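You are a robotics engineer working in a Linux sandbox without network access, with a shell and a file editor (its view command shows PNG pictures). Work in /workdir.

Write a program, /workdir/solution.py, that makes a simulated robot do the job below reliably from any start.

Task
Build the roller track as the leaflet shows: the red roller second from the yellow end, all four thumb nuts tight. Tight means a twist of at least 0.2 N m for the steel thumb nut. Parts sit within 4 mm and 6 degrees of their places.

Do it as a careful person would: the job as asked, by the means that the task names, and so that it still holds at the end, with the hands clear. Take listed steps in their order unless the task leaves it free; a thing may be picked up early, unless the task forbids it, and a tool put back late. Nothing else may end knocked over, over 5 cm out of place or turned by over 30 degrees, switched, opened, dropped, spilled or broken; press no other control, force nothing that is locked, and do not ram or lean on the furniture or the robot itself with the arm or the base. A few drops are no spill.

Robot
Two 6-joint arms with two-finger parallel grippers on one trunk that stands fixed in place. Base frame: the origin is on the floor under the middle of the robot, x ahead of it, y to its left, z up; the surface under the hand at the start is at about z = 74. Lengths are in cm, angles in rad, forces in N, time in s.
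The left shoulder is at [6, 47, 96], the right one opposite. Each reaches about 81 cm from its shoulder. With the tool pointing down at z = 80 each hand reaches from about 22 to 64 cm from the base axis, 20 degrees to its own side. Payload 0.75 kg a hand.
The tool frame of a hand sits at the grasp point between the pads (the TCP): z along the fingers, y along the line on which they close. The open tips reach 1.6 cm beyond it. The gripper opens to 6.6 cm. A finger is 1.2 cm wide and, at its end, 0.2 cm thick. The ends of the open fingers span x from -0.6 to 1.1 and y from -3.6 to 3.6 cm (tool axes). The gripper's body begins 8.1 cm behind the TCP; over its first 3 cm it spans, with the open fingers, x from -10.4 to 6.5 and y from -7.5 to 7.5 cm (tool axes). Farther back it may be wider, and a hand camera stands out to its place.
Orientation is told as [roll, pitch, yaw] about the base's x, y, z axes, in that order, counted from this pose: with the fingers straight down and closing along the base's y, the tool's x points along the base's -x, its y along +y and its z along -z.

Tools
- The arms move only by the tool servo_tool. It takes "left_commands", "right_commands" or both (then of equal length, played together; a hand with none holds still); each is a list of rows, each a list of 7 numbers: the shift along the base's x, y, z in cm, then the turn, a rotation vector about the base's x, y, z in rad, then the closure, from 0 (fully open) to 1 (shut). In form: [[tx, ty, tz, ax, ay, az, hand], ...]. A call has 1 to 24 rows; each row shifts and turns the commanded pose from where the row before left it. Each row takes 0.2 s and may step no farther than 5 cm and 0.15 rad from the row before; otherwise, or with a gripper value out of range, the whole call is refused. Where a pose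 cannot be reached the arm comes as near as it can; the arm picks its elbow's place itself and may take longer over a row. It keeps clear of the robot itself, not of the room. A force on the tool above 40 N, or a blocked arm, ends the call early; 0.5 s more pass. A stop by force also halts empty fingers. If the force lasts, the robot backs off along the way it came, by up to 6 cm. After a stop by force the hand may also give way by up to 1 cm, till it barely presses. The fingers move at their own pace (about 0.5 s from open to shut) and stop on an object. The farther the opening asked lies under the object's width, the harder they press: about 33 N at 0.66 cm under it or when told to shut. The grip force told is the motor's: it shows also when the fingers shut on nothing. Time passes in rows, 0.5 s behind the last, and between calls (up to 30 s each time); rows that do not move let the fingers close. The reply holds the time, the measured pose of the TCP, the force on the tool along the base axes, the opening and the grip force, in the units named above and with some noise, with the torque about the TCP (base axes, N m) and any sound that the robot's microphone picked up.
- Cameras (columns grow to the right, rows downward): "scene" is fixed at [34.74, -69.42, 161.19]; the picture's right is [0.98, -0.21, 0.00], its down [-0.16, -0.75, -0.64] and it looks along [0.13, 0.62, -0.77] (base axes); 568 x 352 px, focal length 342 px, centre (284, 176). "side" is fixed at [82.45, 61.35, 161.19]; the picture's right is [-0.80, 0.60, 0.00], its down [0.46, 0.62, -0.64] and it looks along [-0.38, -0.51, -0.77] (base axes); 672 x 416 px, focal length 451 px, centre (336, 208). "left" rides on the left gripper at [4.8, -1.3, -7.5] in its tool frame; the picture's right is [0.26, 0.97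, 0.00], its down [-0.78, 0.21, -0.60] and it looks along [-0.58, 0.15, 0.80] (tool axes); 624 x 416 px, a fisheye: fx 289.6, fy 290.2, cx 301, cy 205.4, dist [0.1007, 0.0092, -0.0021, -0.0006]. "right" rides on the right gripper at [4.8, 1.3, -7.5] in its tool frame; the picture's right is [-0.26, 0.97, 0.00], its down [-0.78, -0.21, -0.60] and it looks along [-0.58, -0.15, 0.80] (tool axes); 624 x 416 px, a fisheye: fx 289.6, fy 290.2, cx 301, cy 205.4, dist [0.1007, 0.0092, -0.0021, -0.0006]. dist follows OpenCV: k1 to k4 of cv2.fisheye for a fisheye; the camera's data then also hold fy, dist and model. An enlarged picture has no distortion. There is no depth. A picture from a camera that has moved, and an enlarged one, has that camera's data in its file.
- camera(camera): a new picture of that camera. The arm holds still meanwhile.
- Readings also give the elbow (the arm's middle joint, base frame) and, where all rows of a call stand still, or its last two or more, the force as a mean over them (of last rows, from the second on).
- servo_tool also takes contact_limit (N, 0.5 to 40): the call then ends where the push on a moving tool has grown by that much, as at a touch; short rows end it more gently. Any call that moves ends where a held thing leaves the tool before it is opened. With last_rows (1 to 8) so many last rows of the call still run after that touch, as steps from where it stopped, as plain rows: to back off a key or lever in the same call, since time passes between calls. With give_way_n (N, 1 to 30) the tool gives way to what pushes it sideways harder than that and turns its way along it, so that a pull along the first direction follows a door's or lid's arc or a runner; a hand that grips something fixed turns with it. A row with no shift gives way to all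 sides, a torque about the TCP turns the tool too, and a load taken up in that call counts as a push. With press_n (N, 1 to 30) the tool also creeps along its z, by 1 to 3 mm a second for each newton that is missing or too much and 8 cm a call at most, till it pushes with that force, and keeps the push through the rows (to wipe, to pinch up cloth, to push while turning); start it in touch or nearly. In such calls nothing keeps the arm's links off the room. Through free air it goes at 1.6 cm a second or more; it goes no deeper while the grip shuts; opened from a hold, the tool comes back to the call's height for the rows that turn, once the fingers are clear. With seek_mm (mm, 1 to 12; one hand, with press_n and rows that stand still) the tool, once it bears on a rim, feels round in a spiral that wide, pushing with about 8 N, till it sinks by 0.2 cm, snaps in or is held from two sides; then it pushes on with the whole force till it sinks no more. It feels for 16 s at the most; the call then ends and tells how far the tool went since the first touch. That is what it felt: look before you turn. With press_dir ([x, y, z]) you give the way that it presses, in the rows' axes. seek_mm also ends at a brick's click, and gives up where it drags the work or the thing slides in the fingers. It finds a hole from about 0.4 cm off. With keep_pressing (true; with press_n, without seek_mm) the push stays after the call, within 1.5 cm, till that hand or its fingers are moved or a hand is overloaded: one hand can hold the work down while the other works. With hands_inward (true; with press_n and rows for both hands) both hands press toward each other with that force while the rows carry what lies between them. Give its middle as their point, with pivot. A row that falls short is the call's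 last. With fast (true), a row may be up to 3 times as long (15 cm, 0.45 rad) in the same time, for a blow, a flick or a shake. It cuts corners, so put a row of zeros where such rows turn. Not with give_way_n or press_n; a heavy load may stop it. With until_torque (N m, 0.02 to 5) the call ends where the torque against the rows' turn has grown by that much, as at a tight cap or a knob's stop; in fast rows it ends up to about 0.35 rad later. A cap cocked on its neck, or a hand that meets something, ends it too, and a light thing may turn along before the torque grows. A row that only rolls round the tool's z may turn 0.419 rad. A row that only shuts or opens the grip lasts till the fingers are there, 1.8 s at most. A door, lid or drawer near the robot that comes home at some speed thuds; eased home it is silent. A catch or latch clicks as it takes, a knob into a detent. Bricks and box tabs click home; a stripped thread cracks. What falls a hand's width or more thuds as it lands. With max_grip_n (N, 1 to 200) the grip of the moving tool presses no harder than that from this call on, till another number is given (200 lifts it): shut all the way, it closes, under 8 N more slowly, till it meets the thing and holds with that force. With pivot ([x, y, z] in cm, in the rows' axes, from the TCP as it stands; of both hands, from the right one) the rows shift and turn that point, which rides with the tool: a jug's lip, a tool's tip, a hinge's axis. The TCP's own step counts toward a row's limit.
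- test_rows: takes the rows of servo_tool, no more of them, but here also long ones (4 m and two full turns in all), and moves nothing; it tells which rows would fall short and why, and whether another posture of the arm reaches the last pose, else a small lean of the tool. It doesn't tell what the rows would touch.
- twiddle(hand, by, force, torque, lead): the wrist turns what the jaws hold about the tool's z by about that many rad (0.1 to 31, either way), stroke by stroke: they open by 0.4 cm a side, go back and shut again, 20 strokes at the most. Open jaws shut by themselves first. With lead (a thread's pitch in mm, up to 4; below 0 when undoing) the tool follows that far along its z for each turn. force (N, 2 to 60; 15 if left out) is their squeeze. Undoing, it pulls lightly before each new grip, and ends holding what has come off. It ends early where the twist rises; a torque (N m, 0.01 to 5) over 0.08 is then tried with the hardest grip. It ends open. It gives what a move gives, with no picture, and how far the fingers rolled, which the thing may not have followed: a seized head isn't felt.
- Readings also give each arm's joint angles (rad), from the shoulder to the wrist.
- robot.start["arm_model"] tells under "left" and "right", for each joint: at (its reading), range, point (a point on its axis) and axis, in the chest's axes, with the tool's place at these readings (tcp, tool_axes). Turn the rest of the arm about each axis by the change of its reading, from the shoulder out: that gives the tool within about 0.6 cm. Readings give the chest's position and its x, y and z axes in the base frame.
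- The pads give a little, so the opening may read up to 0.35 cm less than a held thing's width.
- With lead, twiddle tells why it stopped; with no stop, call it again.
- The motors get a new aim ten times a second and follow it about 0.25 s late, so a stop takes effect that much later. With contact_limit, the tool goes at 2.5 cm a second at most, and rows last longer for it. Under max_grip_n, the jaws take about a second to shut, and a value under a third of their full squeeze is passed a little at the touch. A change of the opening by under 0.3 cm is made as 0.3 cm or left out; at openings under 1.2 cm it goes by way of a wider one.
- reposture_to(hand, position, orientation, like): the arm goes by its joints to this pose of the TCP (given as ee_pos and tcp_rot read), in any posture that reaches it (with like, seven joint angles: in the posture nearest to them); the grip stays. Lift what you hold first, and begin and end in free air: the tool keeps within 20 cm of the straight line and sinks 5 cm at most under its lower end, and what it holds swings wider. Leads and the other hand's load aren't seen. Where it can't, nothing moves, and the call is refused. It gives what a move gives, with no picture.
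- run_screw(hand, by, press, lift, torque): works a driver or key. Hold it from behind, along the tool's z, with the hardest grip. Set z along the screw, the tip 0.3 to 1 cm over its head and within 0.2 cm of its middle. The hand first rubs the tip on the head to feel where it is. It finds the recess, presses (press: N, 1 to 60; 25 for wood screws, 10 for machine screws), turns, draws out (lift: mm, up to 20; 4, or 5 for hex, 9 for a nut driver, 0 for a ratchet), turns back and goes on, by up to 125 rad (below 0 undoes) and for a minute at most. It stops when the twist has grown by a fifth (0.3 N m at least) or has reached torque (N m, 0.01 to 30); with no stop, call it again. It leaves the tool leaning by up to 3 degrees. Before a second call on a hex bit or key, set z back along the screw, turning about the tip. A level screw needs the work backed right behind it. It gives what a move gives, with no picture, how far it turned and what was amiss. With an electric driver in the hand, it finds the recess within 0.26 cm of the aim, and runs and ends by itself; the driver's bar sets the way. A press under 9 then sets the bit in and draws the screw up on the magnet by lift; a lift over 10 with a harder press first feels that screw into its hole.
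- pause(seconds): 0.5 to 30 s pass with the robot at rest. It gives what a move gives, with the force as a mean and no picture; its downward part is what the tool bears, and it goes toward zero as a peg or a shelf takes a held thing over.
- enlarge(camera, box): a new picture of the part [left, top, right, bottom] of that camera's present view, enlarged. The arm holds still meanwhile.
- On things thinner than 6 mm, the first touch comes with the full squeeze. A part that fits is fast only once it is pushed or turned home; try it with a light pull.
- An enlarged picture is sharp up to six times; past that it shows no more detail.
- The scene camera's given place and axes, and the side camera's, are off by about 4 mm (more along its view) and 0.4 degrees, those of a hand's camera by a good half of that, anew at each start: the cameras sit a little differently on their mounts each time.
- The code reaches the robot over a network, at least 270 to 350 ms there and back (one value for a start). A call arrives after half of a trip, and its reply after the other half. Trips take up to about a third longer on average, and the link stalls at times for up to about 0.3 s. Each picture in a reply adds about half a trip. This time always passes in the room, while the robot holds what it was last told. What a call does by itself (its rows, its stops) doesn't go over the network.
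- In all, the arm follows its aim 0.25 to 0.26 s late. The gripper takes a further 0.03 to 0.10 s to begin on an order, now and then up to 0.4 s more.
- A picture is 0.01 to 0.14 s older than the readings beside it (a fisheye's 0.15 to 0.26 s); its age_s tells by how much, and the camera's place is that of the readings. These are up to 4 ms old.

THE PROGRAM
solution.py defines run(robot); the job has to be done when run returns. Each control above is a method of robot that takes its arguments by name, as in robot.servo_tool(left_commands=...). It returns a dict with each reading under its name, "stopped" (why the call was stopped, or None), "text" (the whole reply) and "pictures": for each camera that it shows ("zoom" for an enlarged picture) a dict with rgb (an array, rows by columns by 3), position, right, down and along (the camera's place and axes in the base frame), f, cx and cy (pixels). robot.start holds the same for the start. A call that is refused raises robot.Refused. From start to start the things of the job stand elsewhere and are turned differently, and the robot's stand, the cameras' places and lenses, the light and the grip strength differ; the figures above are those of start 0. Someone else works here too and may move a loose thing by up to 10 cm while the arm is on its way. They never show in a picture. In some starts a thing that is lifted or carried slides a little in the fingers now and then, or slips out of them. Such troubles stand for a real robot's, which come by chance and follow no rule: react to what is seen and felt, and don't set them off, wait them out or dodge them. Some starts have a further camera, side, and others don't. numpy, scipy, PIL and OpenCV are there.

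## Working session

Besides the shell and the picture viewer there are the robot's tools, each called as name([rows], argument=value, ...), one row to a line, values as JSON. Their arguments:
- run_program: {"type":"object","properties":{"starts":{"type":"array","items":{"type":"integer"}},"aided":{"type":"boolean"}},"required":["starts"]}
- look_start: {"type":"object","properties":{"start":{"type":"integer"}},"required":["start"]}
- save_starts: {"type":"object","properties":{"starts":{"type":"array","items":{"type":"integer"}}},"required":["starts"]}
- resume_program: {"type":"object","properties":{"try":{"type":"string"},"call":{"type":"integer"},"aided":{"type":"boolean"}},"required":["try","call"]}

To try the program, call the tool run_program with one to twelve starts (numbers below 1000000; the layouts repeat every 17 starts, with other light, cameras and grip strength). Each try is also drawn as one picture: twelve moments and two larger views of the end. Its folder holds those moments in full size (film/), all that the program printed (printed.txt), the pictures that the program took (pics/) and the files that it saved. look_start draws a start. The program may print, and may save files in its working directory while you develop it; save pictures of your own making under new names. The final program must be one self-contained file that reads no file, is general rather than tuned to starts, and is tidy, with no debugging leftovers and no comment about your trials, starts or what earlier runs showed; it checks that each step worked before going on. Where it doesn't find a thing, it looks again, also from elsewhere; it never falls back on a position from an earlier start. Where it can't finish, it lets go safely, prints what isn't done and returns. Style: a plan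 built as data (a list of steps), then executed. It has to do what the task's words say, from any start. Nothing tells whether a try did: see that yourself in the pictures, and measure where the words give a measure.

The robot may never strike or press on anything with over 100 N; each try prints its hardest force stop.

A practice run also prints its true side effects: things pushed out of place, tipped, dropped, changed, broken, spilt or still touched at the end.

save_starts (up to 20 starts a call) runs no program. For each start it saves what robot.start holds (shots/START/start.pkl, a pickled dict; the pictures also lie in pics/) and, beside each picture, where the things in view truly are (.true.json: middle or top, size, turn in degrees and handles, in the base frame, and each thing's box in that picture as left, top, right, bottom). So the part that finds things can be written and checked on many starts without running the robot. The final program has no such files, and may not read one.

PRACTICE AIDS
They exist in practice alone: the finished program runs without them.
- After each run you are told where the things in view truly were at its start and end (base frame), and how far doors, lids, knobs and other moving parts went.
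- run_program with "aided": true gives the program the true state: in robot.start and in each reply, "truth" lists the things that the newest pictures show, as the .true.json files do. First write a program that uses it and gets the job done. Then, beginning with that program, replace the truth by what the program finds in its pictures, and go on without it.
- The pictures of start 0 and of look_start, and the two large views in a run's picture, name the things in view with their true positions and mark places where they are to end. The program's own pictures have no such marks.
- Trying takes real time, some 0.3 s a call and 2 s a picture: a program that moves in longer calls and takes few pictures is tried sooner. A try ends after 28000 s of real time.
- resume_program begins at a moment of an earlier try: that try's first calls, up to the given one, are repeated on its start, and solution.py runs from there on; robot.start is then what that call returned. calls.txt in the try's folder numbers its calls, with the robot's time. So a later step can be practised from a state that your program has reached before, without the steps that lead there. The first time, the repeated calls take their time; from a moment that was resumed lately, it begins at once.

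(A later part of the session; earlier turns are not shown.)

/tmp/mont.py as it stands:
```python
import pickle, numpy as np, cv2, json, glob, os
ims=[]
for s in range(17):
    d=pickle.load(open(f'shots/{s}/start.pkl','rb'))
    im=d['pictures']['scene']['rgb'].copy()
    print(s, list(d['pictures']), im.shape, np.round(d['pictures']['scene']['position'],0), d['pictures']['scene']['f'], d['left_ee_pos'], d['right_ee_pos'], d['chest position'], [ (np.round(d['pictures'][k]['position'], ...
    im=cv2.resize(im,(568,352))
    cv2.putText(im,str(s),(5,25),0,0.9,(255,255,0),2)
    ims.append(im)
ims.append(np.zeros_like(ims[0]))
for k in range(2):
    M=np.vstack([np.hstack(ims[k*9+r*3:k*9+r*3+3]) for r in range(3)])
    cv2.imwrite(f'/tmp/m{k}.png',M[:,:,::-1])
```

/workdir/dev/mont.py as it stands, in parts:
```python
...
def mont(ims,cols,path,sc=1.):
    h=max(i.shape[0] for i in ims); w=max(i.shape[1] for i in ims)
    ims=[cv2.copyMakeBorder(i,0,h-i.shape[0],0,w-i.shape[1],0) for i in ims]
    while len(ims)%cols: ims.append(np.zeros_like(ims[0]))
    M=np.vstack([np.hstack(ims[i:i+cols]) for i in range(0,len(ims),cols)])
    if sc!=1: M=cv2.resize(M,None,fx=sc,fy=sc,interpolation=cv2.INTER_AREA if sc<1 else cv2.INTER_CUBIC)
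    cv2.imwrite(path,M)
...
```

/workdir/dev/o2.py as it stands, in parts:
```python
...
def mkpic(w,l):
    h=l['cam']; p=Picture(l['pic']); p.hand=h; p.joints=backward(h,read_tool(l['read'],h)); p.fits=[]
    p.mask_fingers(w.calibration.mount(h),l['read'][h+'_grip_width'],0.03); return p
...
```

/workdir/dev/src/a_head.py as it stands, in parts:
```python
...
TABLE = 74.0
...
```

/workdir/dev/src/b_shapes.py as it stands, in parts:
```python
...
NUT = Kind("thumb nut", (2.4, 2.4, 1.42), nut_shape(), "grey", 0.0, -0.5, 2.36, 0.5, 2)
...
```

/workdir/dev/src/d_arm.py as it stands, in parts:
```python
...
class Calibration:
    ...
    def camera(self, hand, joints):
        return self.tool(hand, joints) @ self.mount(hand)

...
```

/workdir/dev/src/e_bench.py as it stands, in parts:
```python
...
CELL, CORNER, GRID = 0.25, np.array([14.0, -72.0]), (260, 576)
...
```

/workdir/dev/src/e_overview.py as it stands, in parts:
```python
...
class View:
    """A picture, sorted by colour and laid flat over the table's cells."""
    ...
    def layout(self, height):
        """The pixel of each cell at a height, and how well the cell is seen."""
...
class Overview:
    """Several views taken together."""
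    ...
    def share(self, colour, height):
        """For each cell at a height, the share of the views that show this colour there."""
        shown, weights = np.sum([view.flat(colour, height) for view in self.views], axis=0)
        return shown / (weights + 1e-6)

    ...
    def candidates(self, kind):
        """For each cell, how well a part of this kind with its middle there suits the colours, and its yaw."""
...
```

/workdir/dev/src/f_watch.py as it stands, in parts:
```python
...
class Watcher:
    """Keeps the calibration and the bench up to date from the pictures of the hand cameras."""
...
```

```bash
cd /workdir/dev; cat src/g_hands.py; cat x0.py mk.sh; cat o5.py v.py ld.py
```

```text
# ---------------------------------------------------------------- handling

EMPTY_HEIGHT, CARRY_HEIGHT = 86.5, 88.0


class Builder(Watcher):
    """The actions that the plan is made of. Each checks its own outcome and raises Trouble if it failed."""

    def park(self, arm):
        rest = upright_tool((30, 44 * SIDE[arm.hand], 100))
        if np.linalg.norm((arm.tool - rest)[:3, 3]) > 3:
            arm.follow(arm.route(rest, EMPTY_HEIGHT, 4.8))

    def hover_rise(self, tool, least):
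        """How high above a pose the wide open hand clears all things."""
        points = carry(tool, hand_points(FULL_OPENING + 1))
        return max(least, np.max(cell_values(self.bench.heights(), points) - points[:, 2]) + 1.0)

    def take(self, part, target, mounting=False):
        """Grips a part so that it can be left at the target; gives the arm and the tool's pose there."""
        hold = self.bench.best_hold(part, part.placed, target, mounting)
        if hold is None:
            raise Trouble(f"no hand can carry the {part.kind.name} there")
        arm, expected, width = self.rig.arms[hold.hand], part.placed, part.kind.size[1]
        self.park(self.rig.arms[OTHER[arm.hand]])
        arm.order_opening(FULL_OPENING)
        arm.follow(arm.route(within_reach(arm.hand, shifted(hold.take, self.hover_rise(hold.take, 4.5) * Z)), EMPTY_HEIGHT))
        if not self.see_part(arm.look(), part):
            self.find_again(arm, part)
            raise Trouble(f"the {part.kind.name} was not where it had been")
        take = part.placed @ inverse(expected) @ hold.take
        arm.open_to(width + 1.3)
        above = shifted(take, (2 * part.kind.bite + 0.8) * Z)
        arm.move(above)
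        arm.settle(above, 0.25, tries=2)
        arm.move(take)
        arm.settle(take, 0.16, tries=2)
        arm.open_to(0)
        part.held = inverse(arm.tool) @ part.placed
        part.held[1, 3] = 0
        if abs(arm.opening - width + 0.1) > 0.4 or not self.see_held(arm.look(), part):
            self.let_go(arm, part)
            raise Trouble(f"the grip on the {part.kind.name} failed")
        return arm, hold.leave

    def let_go(self, arm, part, gap=1.0):
        part.placed, part.held = part.kind.upright(arm.tool @ part.held), None
        arm.open_to(part.kind.size[1] + gap)
        arm.move(within_reach(arm.hand, shifted(arm.tool, 4.5 * Z)))

    def bring_over(self, arm, part, leave, rise):
        """Carries the held part to above its target, and measures there how it sits in the hand."""
        arm.follow(arm.route(within_reach(arm.hand, shifted(leave, rise * Z)), CARRY_HEIGHT, 3.0))
        picture = arm.look()
        if not self.see_held(picture, part):
            raise Trouble(f"the {part.kind.name} is not seen in the hand")
        return picture

    @staticmethod
    def aim(part, target, leave):
        """The tool's pose, near the planned one, that puts the held part on its target."""
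        now = leave @ part.held
        if part.kind.round_about is None:
            nearest = max((target @ spin for spin, _ in part.kind.spins()), key=lambda placed: dot(placed[:3, 0], now[:3, 0]))
            return nearest @ inverse(part.held)
        mine, wanted = now[:3, part.kind.round_about], target[:3, part.kind.round_about]
        turn = rotation(np.cross(mine, wanted) * np.sign(dot(mine, wanted)))
        return pose(target[:3, 3], turn @ now[:3, :3]) @ inverse(part.held)

    def transfer(self, part, target):
        """Takes a part from the table and lays it down elsewhere on it."""
        arm, leave = self.take(part, target)
        self.bring_over(arm, part, leave, 3.0)
        goal = self.aim(part, target, leave)
        arm.move(shifted(goal, 0.6 * Z))
        arm.move(shifted(goal, -0.1 * Z), 0.7, touching=True)
        if arm.tool[2, 3] > goal[2, 3] + 0.15:
            arm.move(shifted(goal, -0.1 * Z), 0.7, touching=True)
        self.let_go(arm, part)

    def wiggle(self, arm, goal, pivot, radius, turn):
        """Circles round a pose that lies below the touch, and turns to and fro about a pivot."""
        path = []
        for share in np.linspace(0, 1, 21):
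            angle, size = 3 * 2 * np.pi * share, min(1, 0.4 + share, 12 * (1 - share))
            offset = size * radius * np.array([np.cos(angle), np.sin(angle), 0])
            swung = pose(pivot + offset, rotation(size * turn * np.sin(angle / 1.5) * Z)) @ pose(-pivot) @ goal
            path.append(self.calibration.joints(arm.hand, swung))
        arm.follow(path, touching=True)

    def set_in(self, arm, part, leave):
        """Lowers the held part onto its pins or into its slots, and feels whether it has gone home."""
        kind = part.kind
        self.see_frame(self.bring_over(arm, part, leave, kind.entry + 2.0))
        seat = self.calibration.frame() @ part.seat
        goal = self.aim(part, seat, leave)
        above = shifted(goal, (kind.entry + 0.45) * Z)
        arm.move(above)
        arm.settle(above, 0.13, kind.size[0] / 3, 5)
        for depth in (kind.entry - 0.7, -0.2):
            pressed = shifted(goal, depth * Z)
            arm.move(pressed, 1.0, touching=True)
            for radius in (0.15, 0.25, 0.35, 0.35, None):
                short = (arm.tool @ part.held)[2, 3] - seat[2, 3] - depth
                report("   insert", kind.name, depth, radius, round(short, 2), 10 * (arm.tool - goal)[:2, 3], arm.lead * 1000)
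                if short < 0.42:
                    break
                if radius is None:
                    raise Trouble(f"the {kind.name} does not go in")
                self.wiggle(arm, pressed, goal[:3, 3], radius, radius / 10)
        self.let_go(arm, part, 0.7)

    def mount(self, part):
        arm, leave = self.take(part, self.calibration.frame() @ part.seat, mounting=True)
        self.set_in(arm, part, leave)
        arm.open_to(FULL_OPENING)
        picture = arm.look()
        self.calibration.loosen_frame(0.03, 0.002)
        part.mounted = True
        self.see_frame(picture)
        part.placed = self.calibration.frame() @ part.seat
        seen = self.see_part(picture, part)
        error = to_twist(inverse(self.calibration.frame() @ part.seat) @ part.placed)
        report("   seated", seen, error * (10, 10, 10, 57, 57, 57))
        if not seen or np.linalg.norm(error[:3]) > 0.35:
            part.mounted = False
            raise Trouble(f"the {part.kind.name} is not in its place")

    def make_ready(self, part):
        """Lays a part where it is out of the frame's way, and where the hand that will mount it can take it."""
        bench = self.bench
        target = (bench.work_place if bench.lane.any() else self.calibration.frame()) @ part.seat
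        for _ in range(4):
            direct = bench.best_hold(part, part.placed, target, mounting=True)
            if direct and direct.cost < 1.5 and not bench.in_lane(part, part.placed):
                return
            self.transfer(part, self.next_spot(part, target))
        raise Trouble(f"the {part.kind.name} cannot be brought within reach")

    def next_spot(self, part, target):
        bench = self.bench
        mounter = bench.best_hold(part, target, target, mounting=True)
        if mounter is None:
            raise Trouble(f"the place of the {part.kind.name} is out of reach")
        carriers = [hand for hand in HANDS if bench.hold(hand, part, part.placed, part.placed)]
        options = [((hand,), 57, True) for hand in carriers if bench.hold(hand, part, target, target, True)]
        options += [(HANDS, 58, True), (HANDS, 58, False), (HANDS, 66, False)]
        for limit in (1.0, 4.0):
            for hands, reach, off_lane in options:
                for spot in bench.spots(part, hands, reach, off_lane):
                    first = bench.best_hold(part, part.placed, spot)
                    second = first and bench.best_hold(part, spot, target, mounting=True)
                    if second and second.cost < limit:
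                        return spot
        raise Trouble(f"there is no free place for the {part.kind.name}")

    def draw_frame(self, way):
        """Grips the frame's near wall with both hands and slides it along a way."""
        frame, grips = self.calibration.frame(), {}
        heights, points = self.bench.heights(), hand_points(3.8)
        for hand, arm in self.rig.arms.items():
            end, near = np.sign(frame[1, 0]) * SIDE[hand], -np.sign(frame[0, 1])
            pinch = pose((STUD_X * end, 8.65 * near, WALL_TOP - 1.4), rotation(np.pi / 2 * (1 + end) * Z))
            options = [pinch @ pose(axes=rotation(tilt * Y) @ np.diag([1.0, -1.0, -1.0])) for tilt in np.arange(0, -0.7, -0.1)]
            grips[arm] = min(options, key=lambda grip: self.bench.tool_cost(hand, frame @ grip, heights, points)
                             + 3 * (1 + grip[2, 2]))
            arm.order_opening(3.8)
        self.rig.play({arm: arm.commands(arm.route(within_reach(arm.hand, shifted(frame @ grip, 7 * Z)), 90))
                       for arm, grip in grips.items()})
        for rise in (3.9, 3.9, 0, 0):
            self.rig.play({arm: arm.commands(arm.line(arm.tool, shifted(frame @ grip, rise * Z), 2.0))
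                           for arm, grip in grips.items()})
        for arm in grips:
            arm.open_to(0)
        try:
            if any(abs(arm.opening - 2.25) > 0.3 for arm in grips):
                raise Trouble("the grip on the frame failed")
            grips = {arm: inverse(frame) @ arm.tool for arm in grips}
            for place in way:
                start, count = frame, int(np.linalg.norm((place - frame)[:2, 3]) / 4) + 1
                for share in np.linspace(0, 1, count + 1)[1:]:
                    frame = between(start, place, share)
                    self.rig.play({arm: [joints + arm.lead for joints in [arm.joints] + arm.line(arm.tool, frame @ grip, 1.0)]
                                   for arm, grip in grips.items()}, touching=True)
                    if any(np.linalg.norm((arm.tool - frame @ grip)[:3, 3]) > 2 for arm, grip in grips.items()):
                        raise Trouble("the frame does not follow")
        finally:
            self.calibration.put_frame(frame, 0.4, 0.02)
            self.rig.play({arm: arm.commands([arm.joints]) for arm in grips})
            for arm in grips:
                arm.open_to(4.2)
            self.rig.play({arm: arm.commands(arm.line(arm.tool, within_reach(arm.hand, shifted(arm.tool, 9 * Z)), 2.5))
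                           for arm in grips})

import pickle, time, os, json
np.set_printoptions(precision=1,suppress=True,linewidth=200)
PICS=[]; STATE={}
def report(*a):
    with open('report.txt','a') as f: print('%4d %6.1f'%(STATE.get('calls',0),STATE['rig'].reply['time_s']) if 'rig' in STATE else '',*a,file=f)
_call=Rig.call
def call2(self,tool,**k):
    STATE['rig']=self; STATE['calls']=STATE.get('calls',0)+1
    r=_call(self,tool,**k); self.last=r
    extra=[l for l in r['text'].split('\n') if l and not l.startswith(('left_','right_','chest','time','left joints allow','right joints allow'))]
    if extra and tool not in('camera','enlarge'): report('NOTE',' | '.join(extra))
    return r
Rig.call=call2
_look=Arm.look
def flush():
    if 'pic' in STATE:
        p,meta=STATE.pop('pic'); meta['fits']=[(Outline(p,s,T,o).pixels.astype(np.float32),T) for s,T,o in p.fits]
        with open('looks.pkl','ab') as f: pickle.dump(meta,f)
def look2(self):
    flush(); p=_look(self); c=self.rig.calibration; shot=dict(self.rig.last['pictures'][self.hand]); b=STATE.get('builder')
    shot['rgb']=cv2.imencode('.png',shot['rgb'])[1]
    STATE['pic']=p,dict(call=STATE['calls'],hand=self.hand,shot=shot,joints=p.joints,camera=c.camera(self.hand,p.joints),mount=c.mount(self.hand),opening=self.opening,truth=self.rig.last.get('truth'),frame=c.frame(),parts=[(q.kind.name,b.bench.place_of(q),q.held,q.mounted) for q in b.bench.parts] if b else [])
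    return p
Arm.look=look2
KINDS={k.name:k for k in PARTS_LIST}
def save_state(b,tag):
    flush()
    S=dict(cal=b.calibration.__dict__,arms={h:(a.lead,a.closure,a.command) for h,a in b.rig.arms.items()},bench={k:v for k,v in b.bench.__dict__.items() if k not in('parts','calibration')},parts=[{**p.__dict__,'kind':p.kind.name} for p in b.bench.parts],calls=STATE['calls'],reply={k:v for k,v in b.rig.reply.items() if k!='pictures'})
    pickle.dump(S,open(f'state_{STATE["calls"]:04d}.pkl','wb')); report('STATE',tag)
def load_state(robot,path):
    S=pickle.load(open(path,'rb')); b=Builder.__new__(Builder); c=Calibration.__new__(Calibration); c.__dict__=S['cal']
    b.calibration=c; b.rig=Rig.__new__(Rig); b.rig.robot=robot; b.rig.reply=S['reply']; b.rig.calibration=c; b.rig.arms={h:Arm(b.rig,h) for h in HANDS}
    for h,a in b.rig.arms.items(): a.lead,a.closure,a.command=(*S['arms'][h],a.command)[:3]
    b.bench=Bench(c); b.bench.__dict__.update(S['bench']); b.bench.parts=[Part(**{**p,'kind':KINDS[p['kind']]}) for p in S['parts']]
    STATE.update(calls=S['calls'],builder=b,rig=b.rig); return b
#!/bin/bash
# mk.sh test.py [state.pkl]
cd /workdir/dev; cat src/*.py x0.py xa.py $1 > ../solution.py
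if [ -n "$2" ]; then python - $2 >> ../solution.py <<'P'
import sys,base64,zlib
print("def BLOB():\n    import base64,zlib\n    open('in.pkl','wb').write(zlib.decompress(base64.b64decode(%r))); return 'in.pkl'"%base64.b64encode(zlib.compress(open(sys.argv[1],'rb').read())).decode())
P
fi
python -c "import ast;ast.parse(open('../solution.py').read())"
from o3 import *
import ld
LOGS=[]
ld.report=lambda *a:LOGS.append(' '.join(map(str,a)))
def stock(s):
    L,st=LOG(s); r=R(); r.start=st; w=Watcher(r); t0=time.time()
    P=[mkpic(w,l) for l in L if l['tag'].startswith('survey') or l['tag'] in('frame0',)]
    w.find_frame(P); t1=time.time()
    for l in L:
        if l['tag'] in('frame3','frame6'): w.see_frame(mkpic(w,l))
    w.take_stock(P); t2=time.time()
    return w,st,(t1-t0,t2-t1)
def show(w):
    H=np.maximum(w.bench.heights(),w.bench.ground); im=cv2.applyColorMap((np.clip((H-74)/8,0,1)**.5*255).astype(np.uint8),2); im[w.bench.table==0]//=3
    im[w.bench.lane>0]=im[w.bench.lane>0]//2+100
    return im[::-1,::-1].copy()
if __name__=='__main__':
  ims=[]
  for s in range(101,113):
    LOGS.clear(); w,st,tt=stock(s); T=[t for t in st['truth'] if t['name'] in NAMES]; err=[]
    for p in w.bench.parts:
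        c=[t['centre'] for t in T if NAMES[t['name']] is p.kind]
        err.append(np.nan if p.placed is None or not c else np.linalg.norm(np.array(c)-p.placed[:3,3],axis=1).min())
    print(s,np.array(tt).round(1),np.array(err).round(1),[l.split()[2] for l in LOGS if 'guess' in l])
    print('     ',' '.join(l.split()[-4 if '[ ' not in l else -5][:4] if 0 else (l.split('[')[0].split()[-1] if 'candidate' in l else '('+l.split(' q ')[1][:4]+')') for l in LOGS if 'candidate' in l or ' part ' in l))
    try: w.bench.plan_drag()
    except Trouble as e: print(e)
    ims.append(lab(show(w),s)); pickle.dump((w.calibration,w.bench.table,w.bench.ground,[p.placed for p in w.bench.parts]),open(f'/tmp/b{s}.pkl','wb'))
  mont(ims,3,'/tmp/v.png',0.85)
# usage: v.py run_dir call[,call..] [cols] [scale] [crop]
import sys,pickle,cv2,numpy as np
from mont import *
def looks(d):
    L=[]
    with open('/workdir/runs/'+d+'/looks.pkl','rb') as f:
        while 1:
            try: L.append(pickle.load(f))
            except EOFError: break
    return L
if __name__=='__main__':
    ims=[]; sc=float(sys.argv[3]) if len(sys.argv)>3 else 1; crop=eval(sys.argv[4]) if len(sys.argv)>4 else None
    for spec in sys.argv[1].split('+'):
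      d,cs=spec.split(':'); L={m['call']:m for m in looks(d)}
      for c in cs.split(','):
        raw=c.endswith('r'); m=L[int(c.rstrip('r'))]; im=cv2.imdecode(m['shot']['rgb'],1)[:,:,::-1]; im=cv2.resize(im,None,fx=sc,fy=sc,interpolation=cv2.INTER_CUBIC)
        for (px,T),col in zip([] if raw else m['fits'],[(255,0,255),(0,255,0),(255,255,0),(0,0,255)]*20):
            for u in px: cv2.circle(im,tuple(np.round(((u+.5)*sc-.5)*16).astype(int)),9,col,-1,cv2.LINE_AA,4)
        if crop: im=im[int(crop[1]*sc):int(crop[3]*sc),int(crop[0]*sc):int(crop[2]*sc)].copy()
        cv2.putText(im,d[-3:]+':'+c,(4,14),0,.5,(0,255,255),1); ims.append(im)
    n=int(sys.argv[2]) if len(sys.argv)>2 else 2
    h=max(i.shape[0] for i in ims); w=max(i.shape[1] for i in ims)
    ims=[np.pad(i,((0,h-i.shape[0]),(0,w-i.shape[1]),(0,0))) for i in ims]
    while len(ims)%n: ims.append(ims[0]*0)
    cv2.imwrite('/tmp/v.png',np.vstack([np.hstack(ims[i:i+n]) for i in range(0,len(ims),n)]))
import glob,pickle,sys,time
for f in sorted(glob.glob('/workdir/dev/src/*.py')): exec(compile(open(f).read(),f,'exec'))
from mont import *
np.set_printoptions(precision=2,suppress=True,linewidth=200)
def draw(p,shape,T,obst=(),sc=1,im=None,col=(255,0,255)):
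    if im is None:
        im=np.clip(p.rgb,0,255).astype(np.uint8)[:,:,::-1].copy(); 
        im=cv2.resize(im,None,fx=sc,fy=sc,interpolation=cv2.INTER_CUBIC)
        cs,_=cv2.findContours(cv2.resize(p.blind,None,fx=sc,fy=sc,interpolation=0),cv2.RETR_LIST,cv2.CHAIN_APPROX_SIMPLE); cv2.drawContours(im,cs,-1,(0,200,0),1)
    if shape is not None:
        o=Outline(p,shape,T,obst)
        for u in o.pixels: cv2.circle(im,tuple(np.round(((u+.5)*sc-.5)*16).astype(int)),9,col,-1,cv2.LINE_AA,4)
    return im
def plot(series,w=900,h=260,title=''):
    im=np.full((h,w,3),255,np.uint8); lo=min(np.min(s) for s in series); hi=max(np.max(s) for s in series)+1e-9
    for s,c in zip(series,[(0,0,0),(0,0,255),(255,0,0),(0,160,0),(200,0,200),(0,150,200)]):
        P=np.c_[np.linspace(30,w-10,len(s)),h-15-(np.array(s)-lo)/(hi-lo)*(h-30)].astype(np.int32); cv2.polylines(im,[P],False,c,1,cv2.LINE_AA)
        for p in P: cv2.circle(im,tuple(p),2,c,-1)
    cv2.putText(im,'%.1f %s'%(hi,title),(0,12),0,.45,(0,0,0)); cv2.putText(im,'%.1f'%lo,(0,h-3),0,.45,(0,0,0)); return im
```

```bash
cd /workdir/dev; cat o3.py xa.py x3.py x4.py mont.py; ls ../runs; cat ../runs/016*/report.txt | tail -60
```

```text
from o2 import *
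NAMES={'guide rail':RAIL,'end stop':END_STOP,'entry block':ENTRY_BLOCK,'brake roller':RED_ROLLER,'plain roller':PLAIN_ROLLER,'steel thumb nut':NUT}
def true_place(t): return flat(*t['centre'][:2],np.radians(t['yaw']+(0 if t['name'] in('guide rail','track frame') else 90)),t['centre'][2])
def tone(rgb):
    l=np.log(rgb+4); return np.stack([l[...,2]-l[...,0],l[...,1]-(l[...,0]+l[...,2])/2,l[...,1]],-1)
if __name__=='__main__':
  S={}
  for s in range(101,113):
    w,L,st=watcher(s); pickle.dump(w.calibration,open(f'/tmp/cal{s}.pkl','wb'))
    for l in L:
        if l['tag'].startswith('survey'):
            p=mkpic(w,l); V=inverse(w.camera(p))
            def get(P):
                px=p.project(carry(V,P))[None]; return tone(p.sample(px))[p.shows(px)]
            g=np.dstack([CELL_PLACES,np.full(GRID,TABLE)])[52:190:3,85:490:3].reshape(-1,3); t=get(g); m=tone(TABLE_COLOUR)
            for r in (.25,.1,.06): m=np.median(t[np.hypot(*(t-m)[:,:2].T)<r],axis=0)
            S.setdefault('gain',[]).append(m[None]); S.setdefault('table',[]).append((t-m)[np.hypot(*(t-m)[:,:2].T)<.15])
            for t in st['truth']:
                if t['name'] in NAMES:
                    k=NAMES[t['name']]; P=np.array([(x,0,k.size[2]/2) for x in np.linspace(-.2,.2,5)*k.size[0]]) if k is not NUT else np.array([(.7,0,.7),(-.7,0,.7),(0,.7,.7),(0,-.7,.7)])
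                    v=get(carry(true_place(t),P))
                    if len(v)>2: S.setdefault(k.name,[]).append(np.median(v,axis=0)[None]-m)
            F=w.calibration.frame()
            for n,P in (('wall',[(x,y,4.8) for x in(-15,-5,0,5,15) for y in(-8.7,8.7)]),('ybar',[(15.8,y,3) for y in(-2,0,2)]),('dbar',[(-15.8,y,3) for y in(-2,0,2)])): S.setdefault(n,[]).append(get(carry(F,np.array(P,float)))-m)
  for k,v in S.items():
    v=np.concatenate(v); print('%-13s'%k,len(v),*[np.percentile(v[:,i],[1,10,50,90,99]) for i in range(3)])
NAMES={'guide rail':RAIL,'end stop':END_STOP,'entry block':ENTRY_BLOCK,'brake roller':RED_ROLLER,'plain roller':PLAIN_ROLLER,'steel thumb nut':NUT}
def true_place(t): return flat(*t['centre'][:2],np.radians(t['yaw']+(0 if t['name'] in('guide rail','track frame') else 90)),t['centre'][2])
def truth_bench(b,T):
    t=[t for t in T if t['name']=='track frame'][0]
    b.calibration.put_frame(flat(*t['centre'][:2],np.radians(t['yaw'])),0.2,0.01)
    b.bench.parts=[Part(NAMES[t['name']],true_place(t)) for t in T if t['name'] in NAMES]
    edge=min(t['centre'][0] for t in T if t['name']=='guide rail')-3.5
    b.bench.bare[:]=(CELL_PLACES[...,0]>edge)&(np.abs(CELL_PLACES[...,1])<62)
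    for p in b.bench.parts:
        if p.kind.round_about==0 and p.placed[2,3]>75.9: paint(b.bench.bare,footprint(p.placed,12,6.2),0)
def assign(b):
    W=b.bench.work_place; q=rotation(np.pi/2*Z)
    seats={RED_ROLLER:[pose((7.5,0,SLOT_FLOOR+AXLE_RADIUS),q)],PLAIN_ROLLER:[pose((x,0,SLOT_FLOOR+AXLE_RADIUS),q) for x in SLOTS if x!=7.5],
      END_STOP:[pose((BAR_X,0,BAR_TOP+2.3),q)],ENTRY_BLOCK:[pose((-BAR_X,0,BAR_TOP+1.3),q)],RAIL:[pose((0,y,WALL_TOP+1.1)) for y in(-STUD_Y,STUD_Y)],
      NUT:[pose((x,y,WALL_TOP+2.2+.71)) for x in(-STUD_X,STUD_X) for y in(-STUD_Y,STUD_Y)]}
    for k,S in seats.items():
        for p,s in zip(sorted([p for p in b.bench.parts if p.kind is k],key=lambda p:p.placed[1,3]),sorted(S,key=lambda s:(W@s)[1,3])): p.seat=s
def find_again(self,arm,part):
    T=self.rig.call('camera',camera='scene')['truth']+self.rig.call('camera',camera=arm.hand)['truth']
    C=[true_place(t) for t in T if NAMES.get(t['name']) is part.kind]
    C=[c for c in C if all(np.linalg.norm((c-self.bench.place_of(o))[:2,3])>1.2 for o in self.bench.parts if o is not part and o.kind is part.kind)]
    part.placed=min(C,key=lambda c:np.linalg.norm((c-part.placed)[:2,3])); report('found again',part.placed[:3,3])
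Watcher.find_again=find_again
def leaned(hand,T,reach=58.5):
    d=T[:3,3]-SHOULDER[hand]; d[2]=0; ax=np.cross(unit(d),Z)
    for t in np.arange(0,0.9,0.03):
        T1=pose(T[:3,3],rotation(ax*t)@T[:3,:3])
        if np.linalg.norm(T1[:3,3]-20*T1[:3,2]-SHOULDER[hand])<reach: break
    return T1
def calibrate(b,views):
    A=b.rig.arms; cx,cy=b.calibration.frame()[:2,3]
    for h,a in A.items():
        s=SIDE[h]; b.park(A[OTHER[h]]); a.order_opening(6.6)
        for dx,dy,z,yaw in views:
            a.follow(a.route(leaned(h,upright_tool((cx+dx,cy+dy*s,z),yaw*s)),90)); b.see_frame(a.look())
def attempt(b,f,*a):
    report('DO',f.__name__,[x.kind.name for x in a if isinstance(x,Part)])
    for k in range(3):
        try: f(*a); break
        except Trouble as e:
            report('TROUBLE',e); print('TROUBLE',e)
            if any(p.held is not None for p in b.bench.parts) or k==2: flush(); raise
    save_state(b,f.__name__)
def run(robot):
    b=Builder(robot); STATE['builder']=b; truth_bench(b,robot.start['truth']); t0=time.time()
    calibrate(b,[(-4,10,98,0),(-8,18,90,-1.57),(-6,8,90,1.3)])
    way=b.bench.plan_drag(); assign(b); report('way',[(w[:2,3],round(np.degrees(heading(w)))) for w in way])
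    of=lambda k:[p for p in b.bench.parts if p.kind is k]
    try:
        for k in (RAIL,END_STOP,ENTRY_BLOCK,NUT,RED_ROLLER,PLAIN_ROLLER):
            for p in sorted(of(k),key=lambda p:p.placed[0,3]): attempt(b,b.make_ready,p)
        attempt(b,b.draw_frame,way); b.bench.lane[:]=0
        calibrate(b,[(0,10,92,0),(0,18,88,-1.57)])
        for k in (RED_ROLLER,PLAIN_ROLLER,END_STOP,ENTRY_BLOCK,RAIL):
            for p in of(k): attempt(b,b.mount,p)
    except Trouble: pass
    flush(); print('end',time.time()-t0,time.process_time())
def tr(b,arm,tag):
    p=arm.look(); T=b.rig.last['truth']; n=STATE['nut']; s=(b.calibration.frame()@n.seat)[:3,3]
    c=[t for t in T if 'nut' in t['name'] and np.linalg.norm(np.array(t['centre'][:2])-s[:2])<4]
    report('  ',tag,[(t['centre'],t['yaw'],t['tilt']) for t in c],'j6 %.2f open %.2f'%(arm.joints[5],arm.opening))
def say(b,h): 
    r=b.rig.reply; a=b.rig.arms[h]; s=b.calibration.frame()@STATE['nut'].seat
    report('     ',r[h+'_wrist_force'],r[h+'_ft_torque'],r[h+'_gripper_force'],r[h+'_grip_width'],'j6 %.3f lag %.3f'%(a.joints[5],a.command[5]-a.joints[5]),'nut in tool',10*(inverse(a.tool)@s)[:3,3])
def run(robot):
    b=load_state(robot,BLOB()); h='right'; arm=b.rig.arms[h]
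    n=STATE['nut']=[p for p in b.bench.parts if p.kind is NUT][3]; n.mounted=True
    b.rig.call('pause',seconds=0.5); arm.command=arm.joints; arm.lead[:]=0
    arm.open_to(3.5); arm.move(shifted(arm.tool,4*Z)); arm.fix_command(); arm.roll(-0.5); b.see_frame(arm.look()); seat=b.calibration.frame()@n.seat
    g=pose(seat[:3,3]+(0.3-0.71+FINGERTIP)*Z,arm.tool[:3,:3]); g=pose(g[:3,3],rotation(np.cross(g[:3,2],-Z))@g[:3,:3])
    arm.move(g); arm.settle(g,0.12,1,4); arm.open_to(0); say(b,h); tr(b,arm,'grip')
    a=arm.command[5]
    for j in range(1,19):
        st=arm.roll(a+.05*j); say(b,h)
        if j%3==0: tr(b,arm,'')
        if st: break
    arm.open_to(3.5); arm.move(shifted(arm.tool,4*Z)); arm.fix_command(); arm.roll(-0.5); arm.move(g); arm.settle(g,0.12,1,4); say(b,h)
    b.rig.call('twiddle',hand=h,by=2,lead=1,torque=0.25); say(b,h); tr(b,arm,'twiddled')
    flush()
import pickle,sys,numpy as np,cv2
def mont(ims,cols,path,sc=1.):
    h=max(i.shape[0] for i in ims); w=max(i.shape[1] for i in ims)
    ims=[cv2.copyMakeBorder(i,0,h-i.shape[0],0,w-i.shape[1],0) for i in ims]
    while len(ims)%cols: ims.append(np.zeros_like(ims[0]))
    M=np.vstack([np.hstack(ims[i:i+cols]) for i in range(0,len(ims),cols)])
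    if sc!=1: M=cv2.resize(M,None,fx=sc,fy=sc,interpolation=cv2.INTER_AREA if sc<1 else cv2.INTER_CUBIC)
    cv2.imwrite(path,M)
def lab(im,t):
    im=im.copy(); cv2.putText(im,str(t),(4,im.shape[0]-8),0,0.55,(0,255,255),1,cv2.LINE_AA); return im
001_start0
003_start10
004_start10
004_start27
004_start44
005_start101
005_start102
005_start103
005_start104
005_start105
005_start106
005_start107
005_start108
005_start109
005_start110
005_start111
005_start112
006_start0
006_start105
006_start109
007_start0
007_start109
008_start0
009_start0
009_start105
009_start109
010_start0
010_start105
010_start109
011_start105
012_start105
013_start105
014_start109
015_start105
016_start105
 384  773.1   frame right q 0.81 n 144 [-0.6  0.5  0.3  2.1  0.7  4.5]
 389  779.9       [1.3, 1.2, -1.6] [0.11, -0.22, 0.03] 27.2 2.32 j6 -0.487 lag 0.004 nut in tool [-0.1  0.4 14.8]
 390  779.9    grip [([45.1, -10.3, 81.7], 1.0, 0)] j6 -0.49 open 2.32
 391  781.8       [4.5, 2.6, -3.3] [0.0, 0.03, 0.1] 26.8 2.32 j6 -0.451 lag 0.017 nut in tool [-0.1  0.4 14.8]
 392  783.1       [2.1, 2.8, -3.3] [-0.02, 0.09, 0.12] 27.1 2.32 j6 -0.404 lag 0.020 nut in tool [-0.1  0.4 14.8]
 393  784.3       [3.6, 2.4, -4.0] [-0.01, 0.11, 0.13] 26.9 2.32 j6 -0.353 lag 0.020 nut in tool [-0.1  0.4 14.8]
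 394  784.3     [([45.1, -10.3, 81.7], -7.0, 0)] j6 -0.35 open 2.32
 395  786.2       [3.0, 3.1, -3.3] [0.02, 0.09, 0.18] 27.1 2.32 j6 -0.308 lag 0.024 nut in tool [-0.2  0.4 14.8]
 396  787.5       [8.1, 8.1, -1.9] [-0.09, 0.17, 0.21] 26.0 2.32 j6 -0.255 lag 0.021 nut in tool [-0.1  0.5 14.8]
 397  788.8       [-0.3, -0.9, -2.3] [0.19, -0.13, 0.24] 26.7 2.32 j6 -0.208 lag 0.024 nut in tool [-0.2  0.5 14.8]
 398  788.8     [([45.1, -10.3, 81.7], -15.0, 0)] j6 -0.21 open 2.32
 399  790.8       [2.1, 1.6, -1.8] [0.12, -0.13, 0.25] 26.2 2.32 j6 -0.163 lag 0.029 nut in tool [-0.4  0.4 14.6]
 400  792.1       [-0.7, -1.2, -4.1] [0.19, -0.13, 0.26] 27.2 2.34 j6 -0.116 lag 0.033 nut in tool [-0.5  0.4 14.7]
 401  793.4       [-0.9, -1.2, -2.2] [0.13, -0.08, 0.31] 27.5 2.34 j6 -0.067 lag 0.034 nut in tool [-0.7  0.5 14.7]
 402  793.4     [([45.1, -10.3, 81.7], -20.0, 0)] j6 -0.07 open 2.34
 403  795.2       [3.4, 3.4, -0.3] [-0.12, -0.11, 0.39] 27.3 2.34 j6 -0.024 lag 0.040 nut in tool [-0.8  0.6 14.7]
 404  796.5       [3.5, 2.8, -0.2] [-0.03, -0.13, 0.39] 27.0 2.34 j6 0.026 lag 0.040 nut in tool [-1.1  0.6 14.7]
 405  797.8       [-4.9, -5.6, -3.1] [0.08, -0.11, 0.27] 26.5 2.38 j6 0.086 lag 0.030 nut in tool [-1.7  0.5 14.8]
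 406  797.8     [([45.1, -10.3, 81.7], -22.0, 0)] j6 0.09 open 2.38
 407  799.7       [8.2, 7.0, 0.6] [-0.18, 0.12, 0.32] 26.6 2.38 j6 0.122 lag 0.044 nut in tool [-1.8  0.6 14.7]
 408  801.0       [-0.5, 0.0, -0.4] [-0.01, -0.18, 0.26] 26.4 2.36 j6 0.185 lag 0.031 nut in tool [-2.7  0.5 14.8]
 409  802.3       [-3.3, -2.3, 0.2] [-0.01, -0.19, 0.33] 26.8 2.34 j6 0.234 lag 0.033 nut in tool [-3.1  0.4 14.8]
 410  802.3     [([45.1, -10.3, 81.7], -23.0, 0)] j6 0.23 open 2.34
 411  804.2       [-3.8, -2.8, 0.4] [-0.05, -0.14, 0.26] 27.2 2.32 j6 0.291 lag 0.025 nut in tool [-3.8  0.2 14.9]
 412  805.5       [-3.6, -2.9, 0.8] [0.13, 0.06, 0.25] 25.8 2.3 j6 0.337 lag 0.030 nut in tool [-4.1  0.2 14.9]
 413  806.9       [0.5, 1.6, 0.0] [-0.19, 0.17, 0.29] 27.4 2.3 j6 0.381 lag 0.035 nut in tool [-4.5  0.5 15. ]
 414  806.9     [([45.1, -10.3, 81.7], -24.0, 0)] j6 0.38 open 2.30
 419  815.2       [2.0, 1.2, 2.7] [-0.11, 0.1, 0.04] 0.0 3.49 j6 -0.491 lag 0.004 nut in tool [-0.2  0.6 11.9]
 420  824.0 NOTE fingers rolled: 2.007 | strokes: 2
 420  824.0       [-9.7, -9.4, -0.1] [0.18, -0.07, -0.02] 0.2 3.78 j6 1.517 lag -2.004 nut in tool [-1.9  3.   8.4]
 421  824.0    twiddled [([45.1, -10.3, 81.7], -25.0, 0)] j6 1.52 open 3.78
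```

View /workdir/start0/pics/000_scene.png

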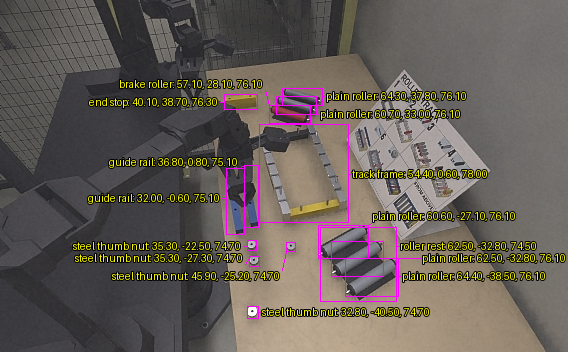

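View /workdir/start0/pics/000_side.png

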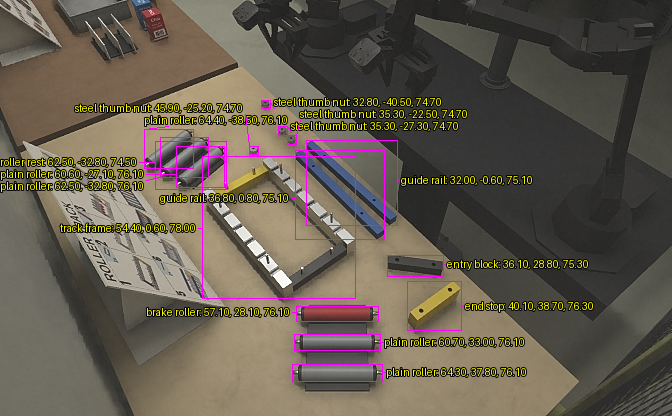

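```bash
cd /workdir/dev; cat o1.py o2.py; time python o5.py
```

```text
from ld import *
def LOG(s): return pickle.load(open(f'../runs/005_start{s}/log.pkl','rb')),pickle.load(open(f'../runs/005_start{s}/start.pkl','rb'))
if __name__=='__main__':
    L,st=LOG(109); print([(l['tag'],l['cam'][0]) for l in L]); print(L[0]['pic'].keys(),type(L[0]['pic']['rgb']))
    ims=[]
    for s in (109,104):
        L,st=LOG(s)
        for h in HANDS:
            for l in L:
                if l['tag'].startswith('survey') and l['cam']==h: ims.append(lab(l['pic']['rgb'][:,:,::-1] if l['pic']['rgb'].ndim==3 else cv2.imdecode(l['pic']['rgb'],1),f"{s} {h} {l['tag']}"))
    mont(ims,3,'/tmp/v.png',0.75)
from o1 import *
report=lambda *a:None
import ld; ld.report=report
class R: pass
def mkpic(w,l):
    h=l['cam']; p=Picture(l['pic']); p.hand=h; p.joints=backward(h,read_tool(l['read'],h)); p.fits=[]
    p.mask_fingers(w.calibration.mount(h),l['read'][h+'_grip_width'],0.03); return p
def watcher(s,tags=('frame0','frame3','frame6')):
    L,st=LOG(s); r=R(); r.start=st; w=Watcher(r); t=[t for t in st['truth'] if t['name']=='track frame'][0]
    w.calibration.put_frame(flat(*t['centre'][:2],np.radians(t['yaw'])),.2,.01)
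    for l in L:
        if l['tag'] in tags: w.see_frame(mkpic(w,l))
    for l in L:
        if l['tag'].startswith('survey'): w.see_frame(mkpic(w,l))
    return w,L,st
if __name__=='__main__':
    ims=[]
    for s in (109,104,101):
        w,L,st=watcher(s); row=[]
        for l in L:
            if l['tag'] in('survey1','grip1.0') and l['cam']=='left' and s==104: row.append(draw(mkpic(w,l),None,None))
        if row: mont(row,2,'/tmp/a.png')
        acc=[]
        for l in L:
            if l['tag'].startswith('survey') or l['tag']=='grip1.0':
                p=mkpic(w,l); P=np.dstack([CELL_PLACES,np.full(GRID,TABLE)]); C=carry(inverse(w.camera(p)),P); px=p.project(C)
                o=p.sample(px); o[~p.shows(px)]=np.nan; acc.append(o/np.nanmedian(o[...,1])*130)
        ims.append(np.clip(np.nan_to_num(np.nanmedian(acc,axis=0)),0,255).astype(np.uint8)[::-1,::-1,::-1])
    mont(ims,1,'/tmp/v.png',1.6)
101 [4.8 6.7] [0.4 0.3 0.3 0.3 0.5 0.5 0.4 0.3 0.2 0.2 0.2 nan 0.2 0.1] ['0.74']
      0.64 (1.00) 0.54 (0.85) 0.95 (0.95) 0.97 (0.99) 0.98 (0.96) 0.97 (0.94) 0.97 (0.93) 0.97 (0.93) 0.95 (0.93) 0.93 (0.88) 1.00 (0.95) 0.77 (0.86) 0.74 (0.82) 0.65 (0.00) 0.60 (0.26) 0.57 (0.00) 0.57 (0.44) 0.57 (0.41) 0.55 (0.00)
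102 [4.7 6.4] [0.8 1.  0.9 0.8 0.8 0.8 0.7 0.7 0.6 0.6 0.5 0.6 0.6 0.5] ['0.56']
      0.97 (0.90) 0.94 (1.00) 0.71 (1.00) 0.95 (0.88) 0.99 (0.81) 0.98 (0.85) 0.98 (0.61) 0.97 (0.88) 0.96 (0.61) 1.00 (0.83) 1.00 (1.00) 1.00 (1.00) 1.00 (1.00) 1.00 (1.00)
103 [4.7 6.1] [0.4 0.5 0.4 0.3 0.5 0.5 0.3 0.2 0.3 0.2 0.2 nan 0.1 0.1] ['0.51']
      0.93 (1.00) 0.93 (0.93) 0.73 (1.00) 0.97 (0.94) 0.98 (0.77) 0.98 (0.85) 0.97 (0.85) 0.97 (0.90) 0.96 (0.85) 0.99 (0.96) 1.00 (1.00) 1.00 (0.99) 1.00 (0.99) 0.59 (0.26) 0.58 (0.26) 0.58 (0.00) 0.57 (0.00) 0.57 (0.00) 0.56 (0.13)
104 [4.8 6.3] [0.5 0.3 0.5 0.2 0.6 0.7 0.4 0.4 0.2 0.2 0.1 0.1 0.2 0.1] ['0.72']
      0.94 (1.00) 0.93 (0.99) 0.92 (0.89) 0.97 (0.89) 0.98 (0.88) 0.96 (0.83) 0.96 (0.98) 0.95 (0.78) 0.87 (0.58) 0.98 (0.78) 1.00 (0.92) 1.00 (0.95) 1.00 (0.95) 0.89 (1.00)
105 [4.8 6.2] [0.2 0.4 0.3 0.4 0.5 0.3 0.1 0.  0.1 0.2 0.3 0.1 0.2 0.1] ['0.69']
      0.97 (0.91) 0.90 (0.85) 0.98 (1.00) 0.97 (0.91) 0.98 (0.77) 0.98 (0.89) 0.97 (0.90) 0.94 (0.90) 0.93 (0.86) 0.99 (0.88) 1.00 (1.00) 1.00 (1.00) 1.00 (1.00) 1.00 (0.95)
106 [5.1 6.8] [ 0.4  0.6  0.7  0.9  0.4  0.6  0.1  0.4  0.1  0.1  0.3 38.7  0.3  0.2] ['0.69']
      0.98 (1.00) 0.96 (0.96) 0.92 (0.88) 0.96 (0.90) 0.99 (0.83) 0.99 (0.84) 0.99 (0.87) 0.97 (0.88) 0.96 (0.83) 0.81 (0.93) 1.00 (1.00) 1.00 (1.00) 1.00 (0.94) 0.62 (0.00) 0.62 (0.18) 0.61 (0.24) 0.61 (0.00) 0.57 (0.00) 0.57 (0.58)
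107 [5.7 6.4] [0.4 0.3 0.4 0.4 0.2 0.4 0.2 0.3 0.2 0.1 nan nan 0.1 0.1] ['0.65']
      0.96 (0.96) 0.95 (0.75) 0.91 (0.95) 0.90 (0.63) 0.98 (0.88) 0.98 (0.90) 0.98 (0.61) 0.97 (0.89) 0.96 (0.84) 1.00 (0.99) 1.00 (0.87) 1.00 (0.81) 0.62 (0.49) 0.61 (0.00) 0.61 (0.00) 0.60 (0.32) 0.60 (0.33) 0.58 (0.29) 0.56 (0.00)
108 [4.5 6.1] [0.9 0.4 0.4 0.5 0.9 1.2 0.8 1.  0.5 0.6 0.4 0.4 0.4 0.3] ['0.67']
      0.97 (1.00) 0.93 (0.99) 0.87 (0.98) 0.96 (0.90) 0.99 (0.67) 0.98 (0.74) 0.98 (0.86) 0.98 (0.86) 0.93 (0.86) 0.99 (0.97) 1.00 (1.00) 1.00 (1.00) 1.00 (0.96) 0.68 (0.99)
109 [5.1 6.1] [0.3 0.5 0.3 0.3 0.3 0.2 0.3 0.3 0.4 0.3 0.4 0.4 0.4 0.5] ['0.68']
      0.70 (0.66) 0.46 (0.86) 0.75 (0.98) 0.98 (0.88) 0.98 (0.81) 0.97 (0.86) 0.97 (0.90) 0.94 (0.88) 0.93 (0.93) 0.93 (0.86) 1.00 (0.79) 1.00 (0.85) 0.98 (0.97) 0.65 (0.00) 0.62 (0.99)
110 [4.6 5.9] [0.4 0.3 0.4 0.3 0.4 0.4 0.2 0.3 0.2 0.2 0.3 0.3 0.2 0.1] ['0.69']
      0.93 (0.99) 0.89 (0.91) 0.97 (0.94) 0.97 (0.87) 0.98 (0.85) 0.98 (0.88) 0.96 (0.82) 0.96 (0.88) 0.95 (0.90) 0.99 (0.94) 1.00 (1.00) 1.00 (1.00) 1.00 (0.99) 0.79 (1.00)
111 [4.6 5.8] [1.3 1.1 1.1 0.9 1.3 1.  0.9 1.  0.8 0.5 0.7 0.7 0.7 0.6] ['0.62']
      0.95 (0.98) 0.94 (1.00) 0.98 (0.92) 0.97 (0.90) 0.98 (0.88) 0.98 (0.88) 0.97 (0.88) 0.97 (0.89) 0.94 (0.85) 0.99 (0.76) 1.00 (1.00) 1.00 (0.99) 0.99 (1.00) 0.99 (1.00)
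112 [4.7 6.2] [0.7 0.9 1.  0.8 0.7 0.6 0.5 0.4 0.5 0.6 0.7 0.8 0.8 0.9] ['0.72']
      0.94 (1.00) 0.92 (0.99) 0.96 (0.99) 0.97 (0.85) 0.99 (0.65) 0.98 (0.87) 0.98 (0.84) 0.96 (0.91) 0.96 (0.83) 0.97 (0.90) 1.00 (0.97) 1.00 (1.00) 1.00 (0.99) 1.00 (0.97)
real	2m16.917s
user	2m13.609s
sys	0m1.678s
```

```bash
cd /workdir/dev; cat > o6.py <<'E'
from o5 import *
ims=[]
for s in map(int,sys.argv[1:]):
    L,st=LOG(s); r=R(); r.start=st; w=Watcher(r)
    cal,table,ground,pl=pickle.load(open(f'/tmp/b{s}.pkl','rb')); w.calibration.__dict__=cal.__dict__
    P=[mkpic(w,l) for l in L if l['tag'].startswith('survey') or l['tag'] in('frame0',)]
    ov=Overview([View(p,w.camera(p)) for p in P])
    g=ov.share('grey',TABLE+1.42); t=ov.share('table',TABLE+1.42); wt=np.sum([v.layout(TABLE+1.42)[2] for v in ov.views],axis=0)
    im=np.dstack([g,t,np.clip(wt,0,1)**.3*.5]); im=(im*255).astype(np.uint8); im[table==0]//=2
    sc,_=ov.candidates(NUT)
    for tt in st['truth']:
        if 'nut' in tt['name']:
            c=((np.array(tt['centre'][:2])-CORNER)/CELL).round().astype(int); cv2.circle(im,(int(c[1]),int(c[0])),12,(0,0,255),1)
            print(s,tt['centre'],sc[c[0]-3:c[0]+4,c[1]-3:c[1]+4].max(),wt[c[0],c[1]],table[c[0],c[1]])
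    ims.append(lab(im[::-1,::-1].copy(),s))
mont(ims,2,'/tmp/v.png',1.2)
E
python o6.py 101 103 106 107 109 108
```

```text
101 [34.5, -32.8, 74.7] 0.999999 1.7129245 1
101 [28.0, -30.4, 74.7] 0.76597583 1.6534262 1
101 [28.2, -20.5, 74.7] 0.74691004 1.5482441 1
101 [34.5, -42.4, 74.7] 0.999998 0.7675332 1
103 [39.1, -32.6, 74.7] 0.9999992 2.4548867 1
103 [39.8, -40.0, 74.7] 0.9999985 1.4562454 1
103 [45.6, -19.0, 74.7] 0.999998 1.0517913 1
103 [55.6, -53.3, 74.7] -0.52703786 0.0 1
106 [33.1, -0.2, 74.7] 0.9999905 0.20862374 1
106 [40.1, -18.4, 74.7] 0.8885711 1.3719898 1
106 [34.9, -18.4, 74.7] 0.9999981 1.5232213 1
106 [35.3, -23.8, 74.7] 0.999999 1.895025 1
107 [32.2, -22.1, 74.7] 0.9999989 1.7875824 1
107 [31.8, -35.7, 74.7] 0.9999988 1.4950445 1
107 [38.5, -24.7, 74.7] 0.9999993 2.7550893 1
107 [37.5, -33.2, 74.7] 0.9999993 2.6692936 1
109 [29.7, -21.6, 74.7] 0.95945746 0.8009957 1
109 [36.2, -35.4, 74.7] 0.9999988 1.4089651 1
109 [26.9, -12.1, 74.7] 0.61486065 0.4420317 1
109 [35.2, -26.1, 74.7] 0.99999905 1.9560177 1
108 [38.6, -34.8, 74.7] 0.99999917 2.1793923 1
108 [41.6, -30.5, 74.7] 0.992471 2.4808497 1
108 [33.1, -27.1, 74.7] 0.99999905 1.9727201 1
108 [49.8, -45.1, 74.7] 0.99999523 0.46436128 1
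```

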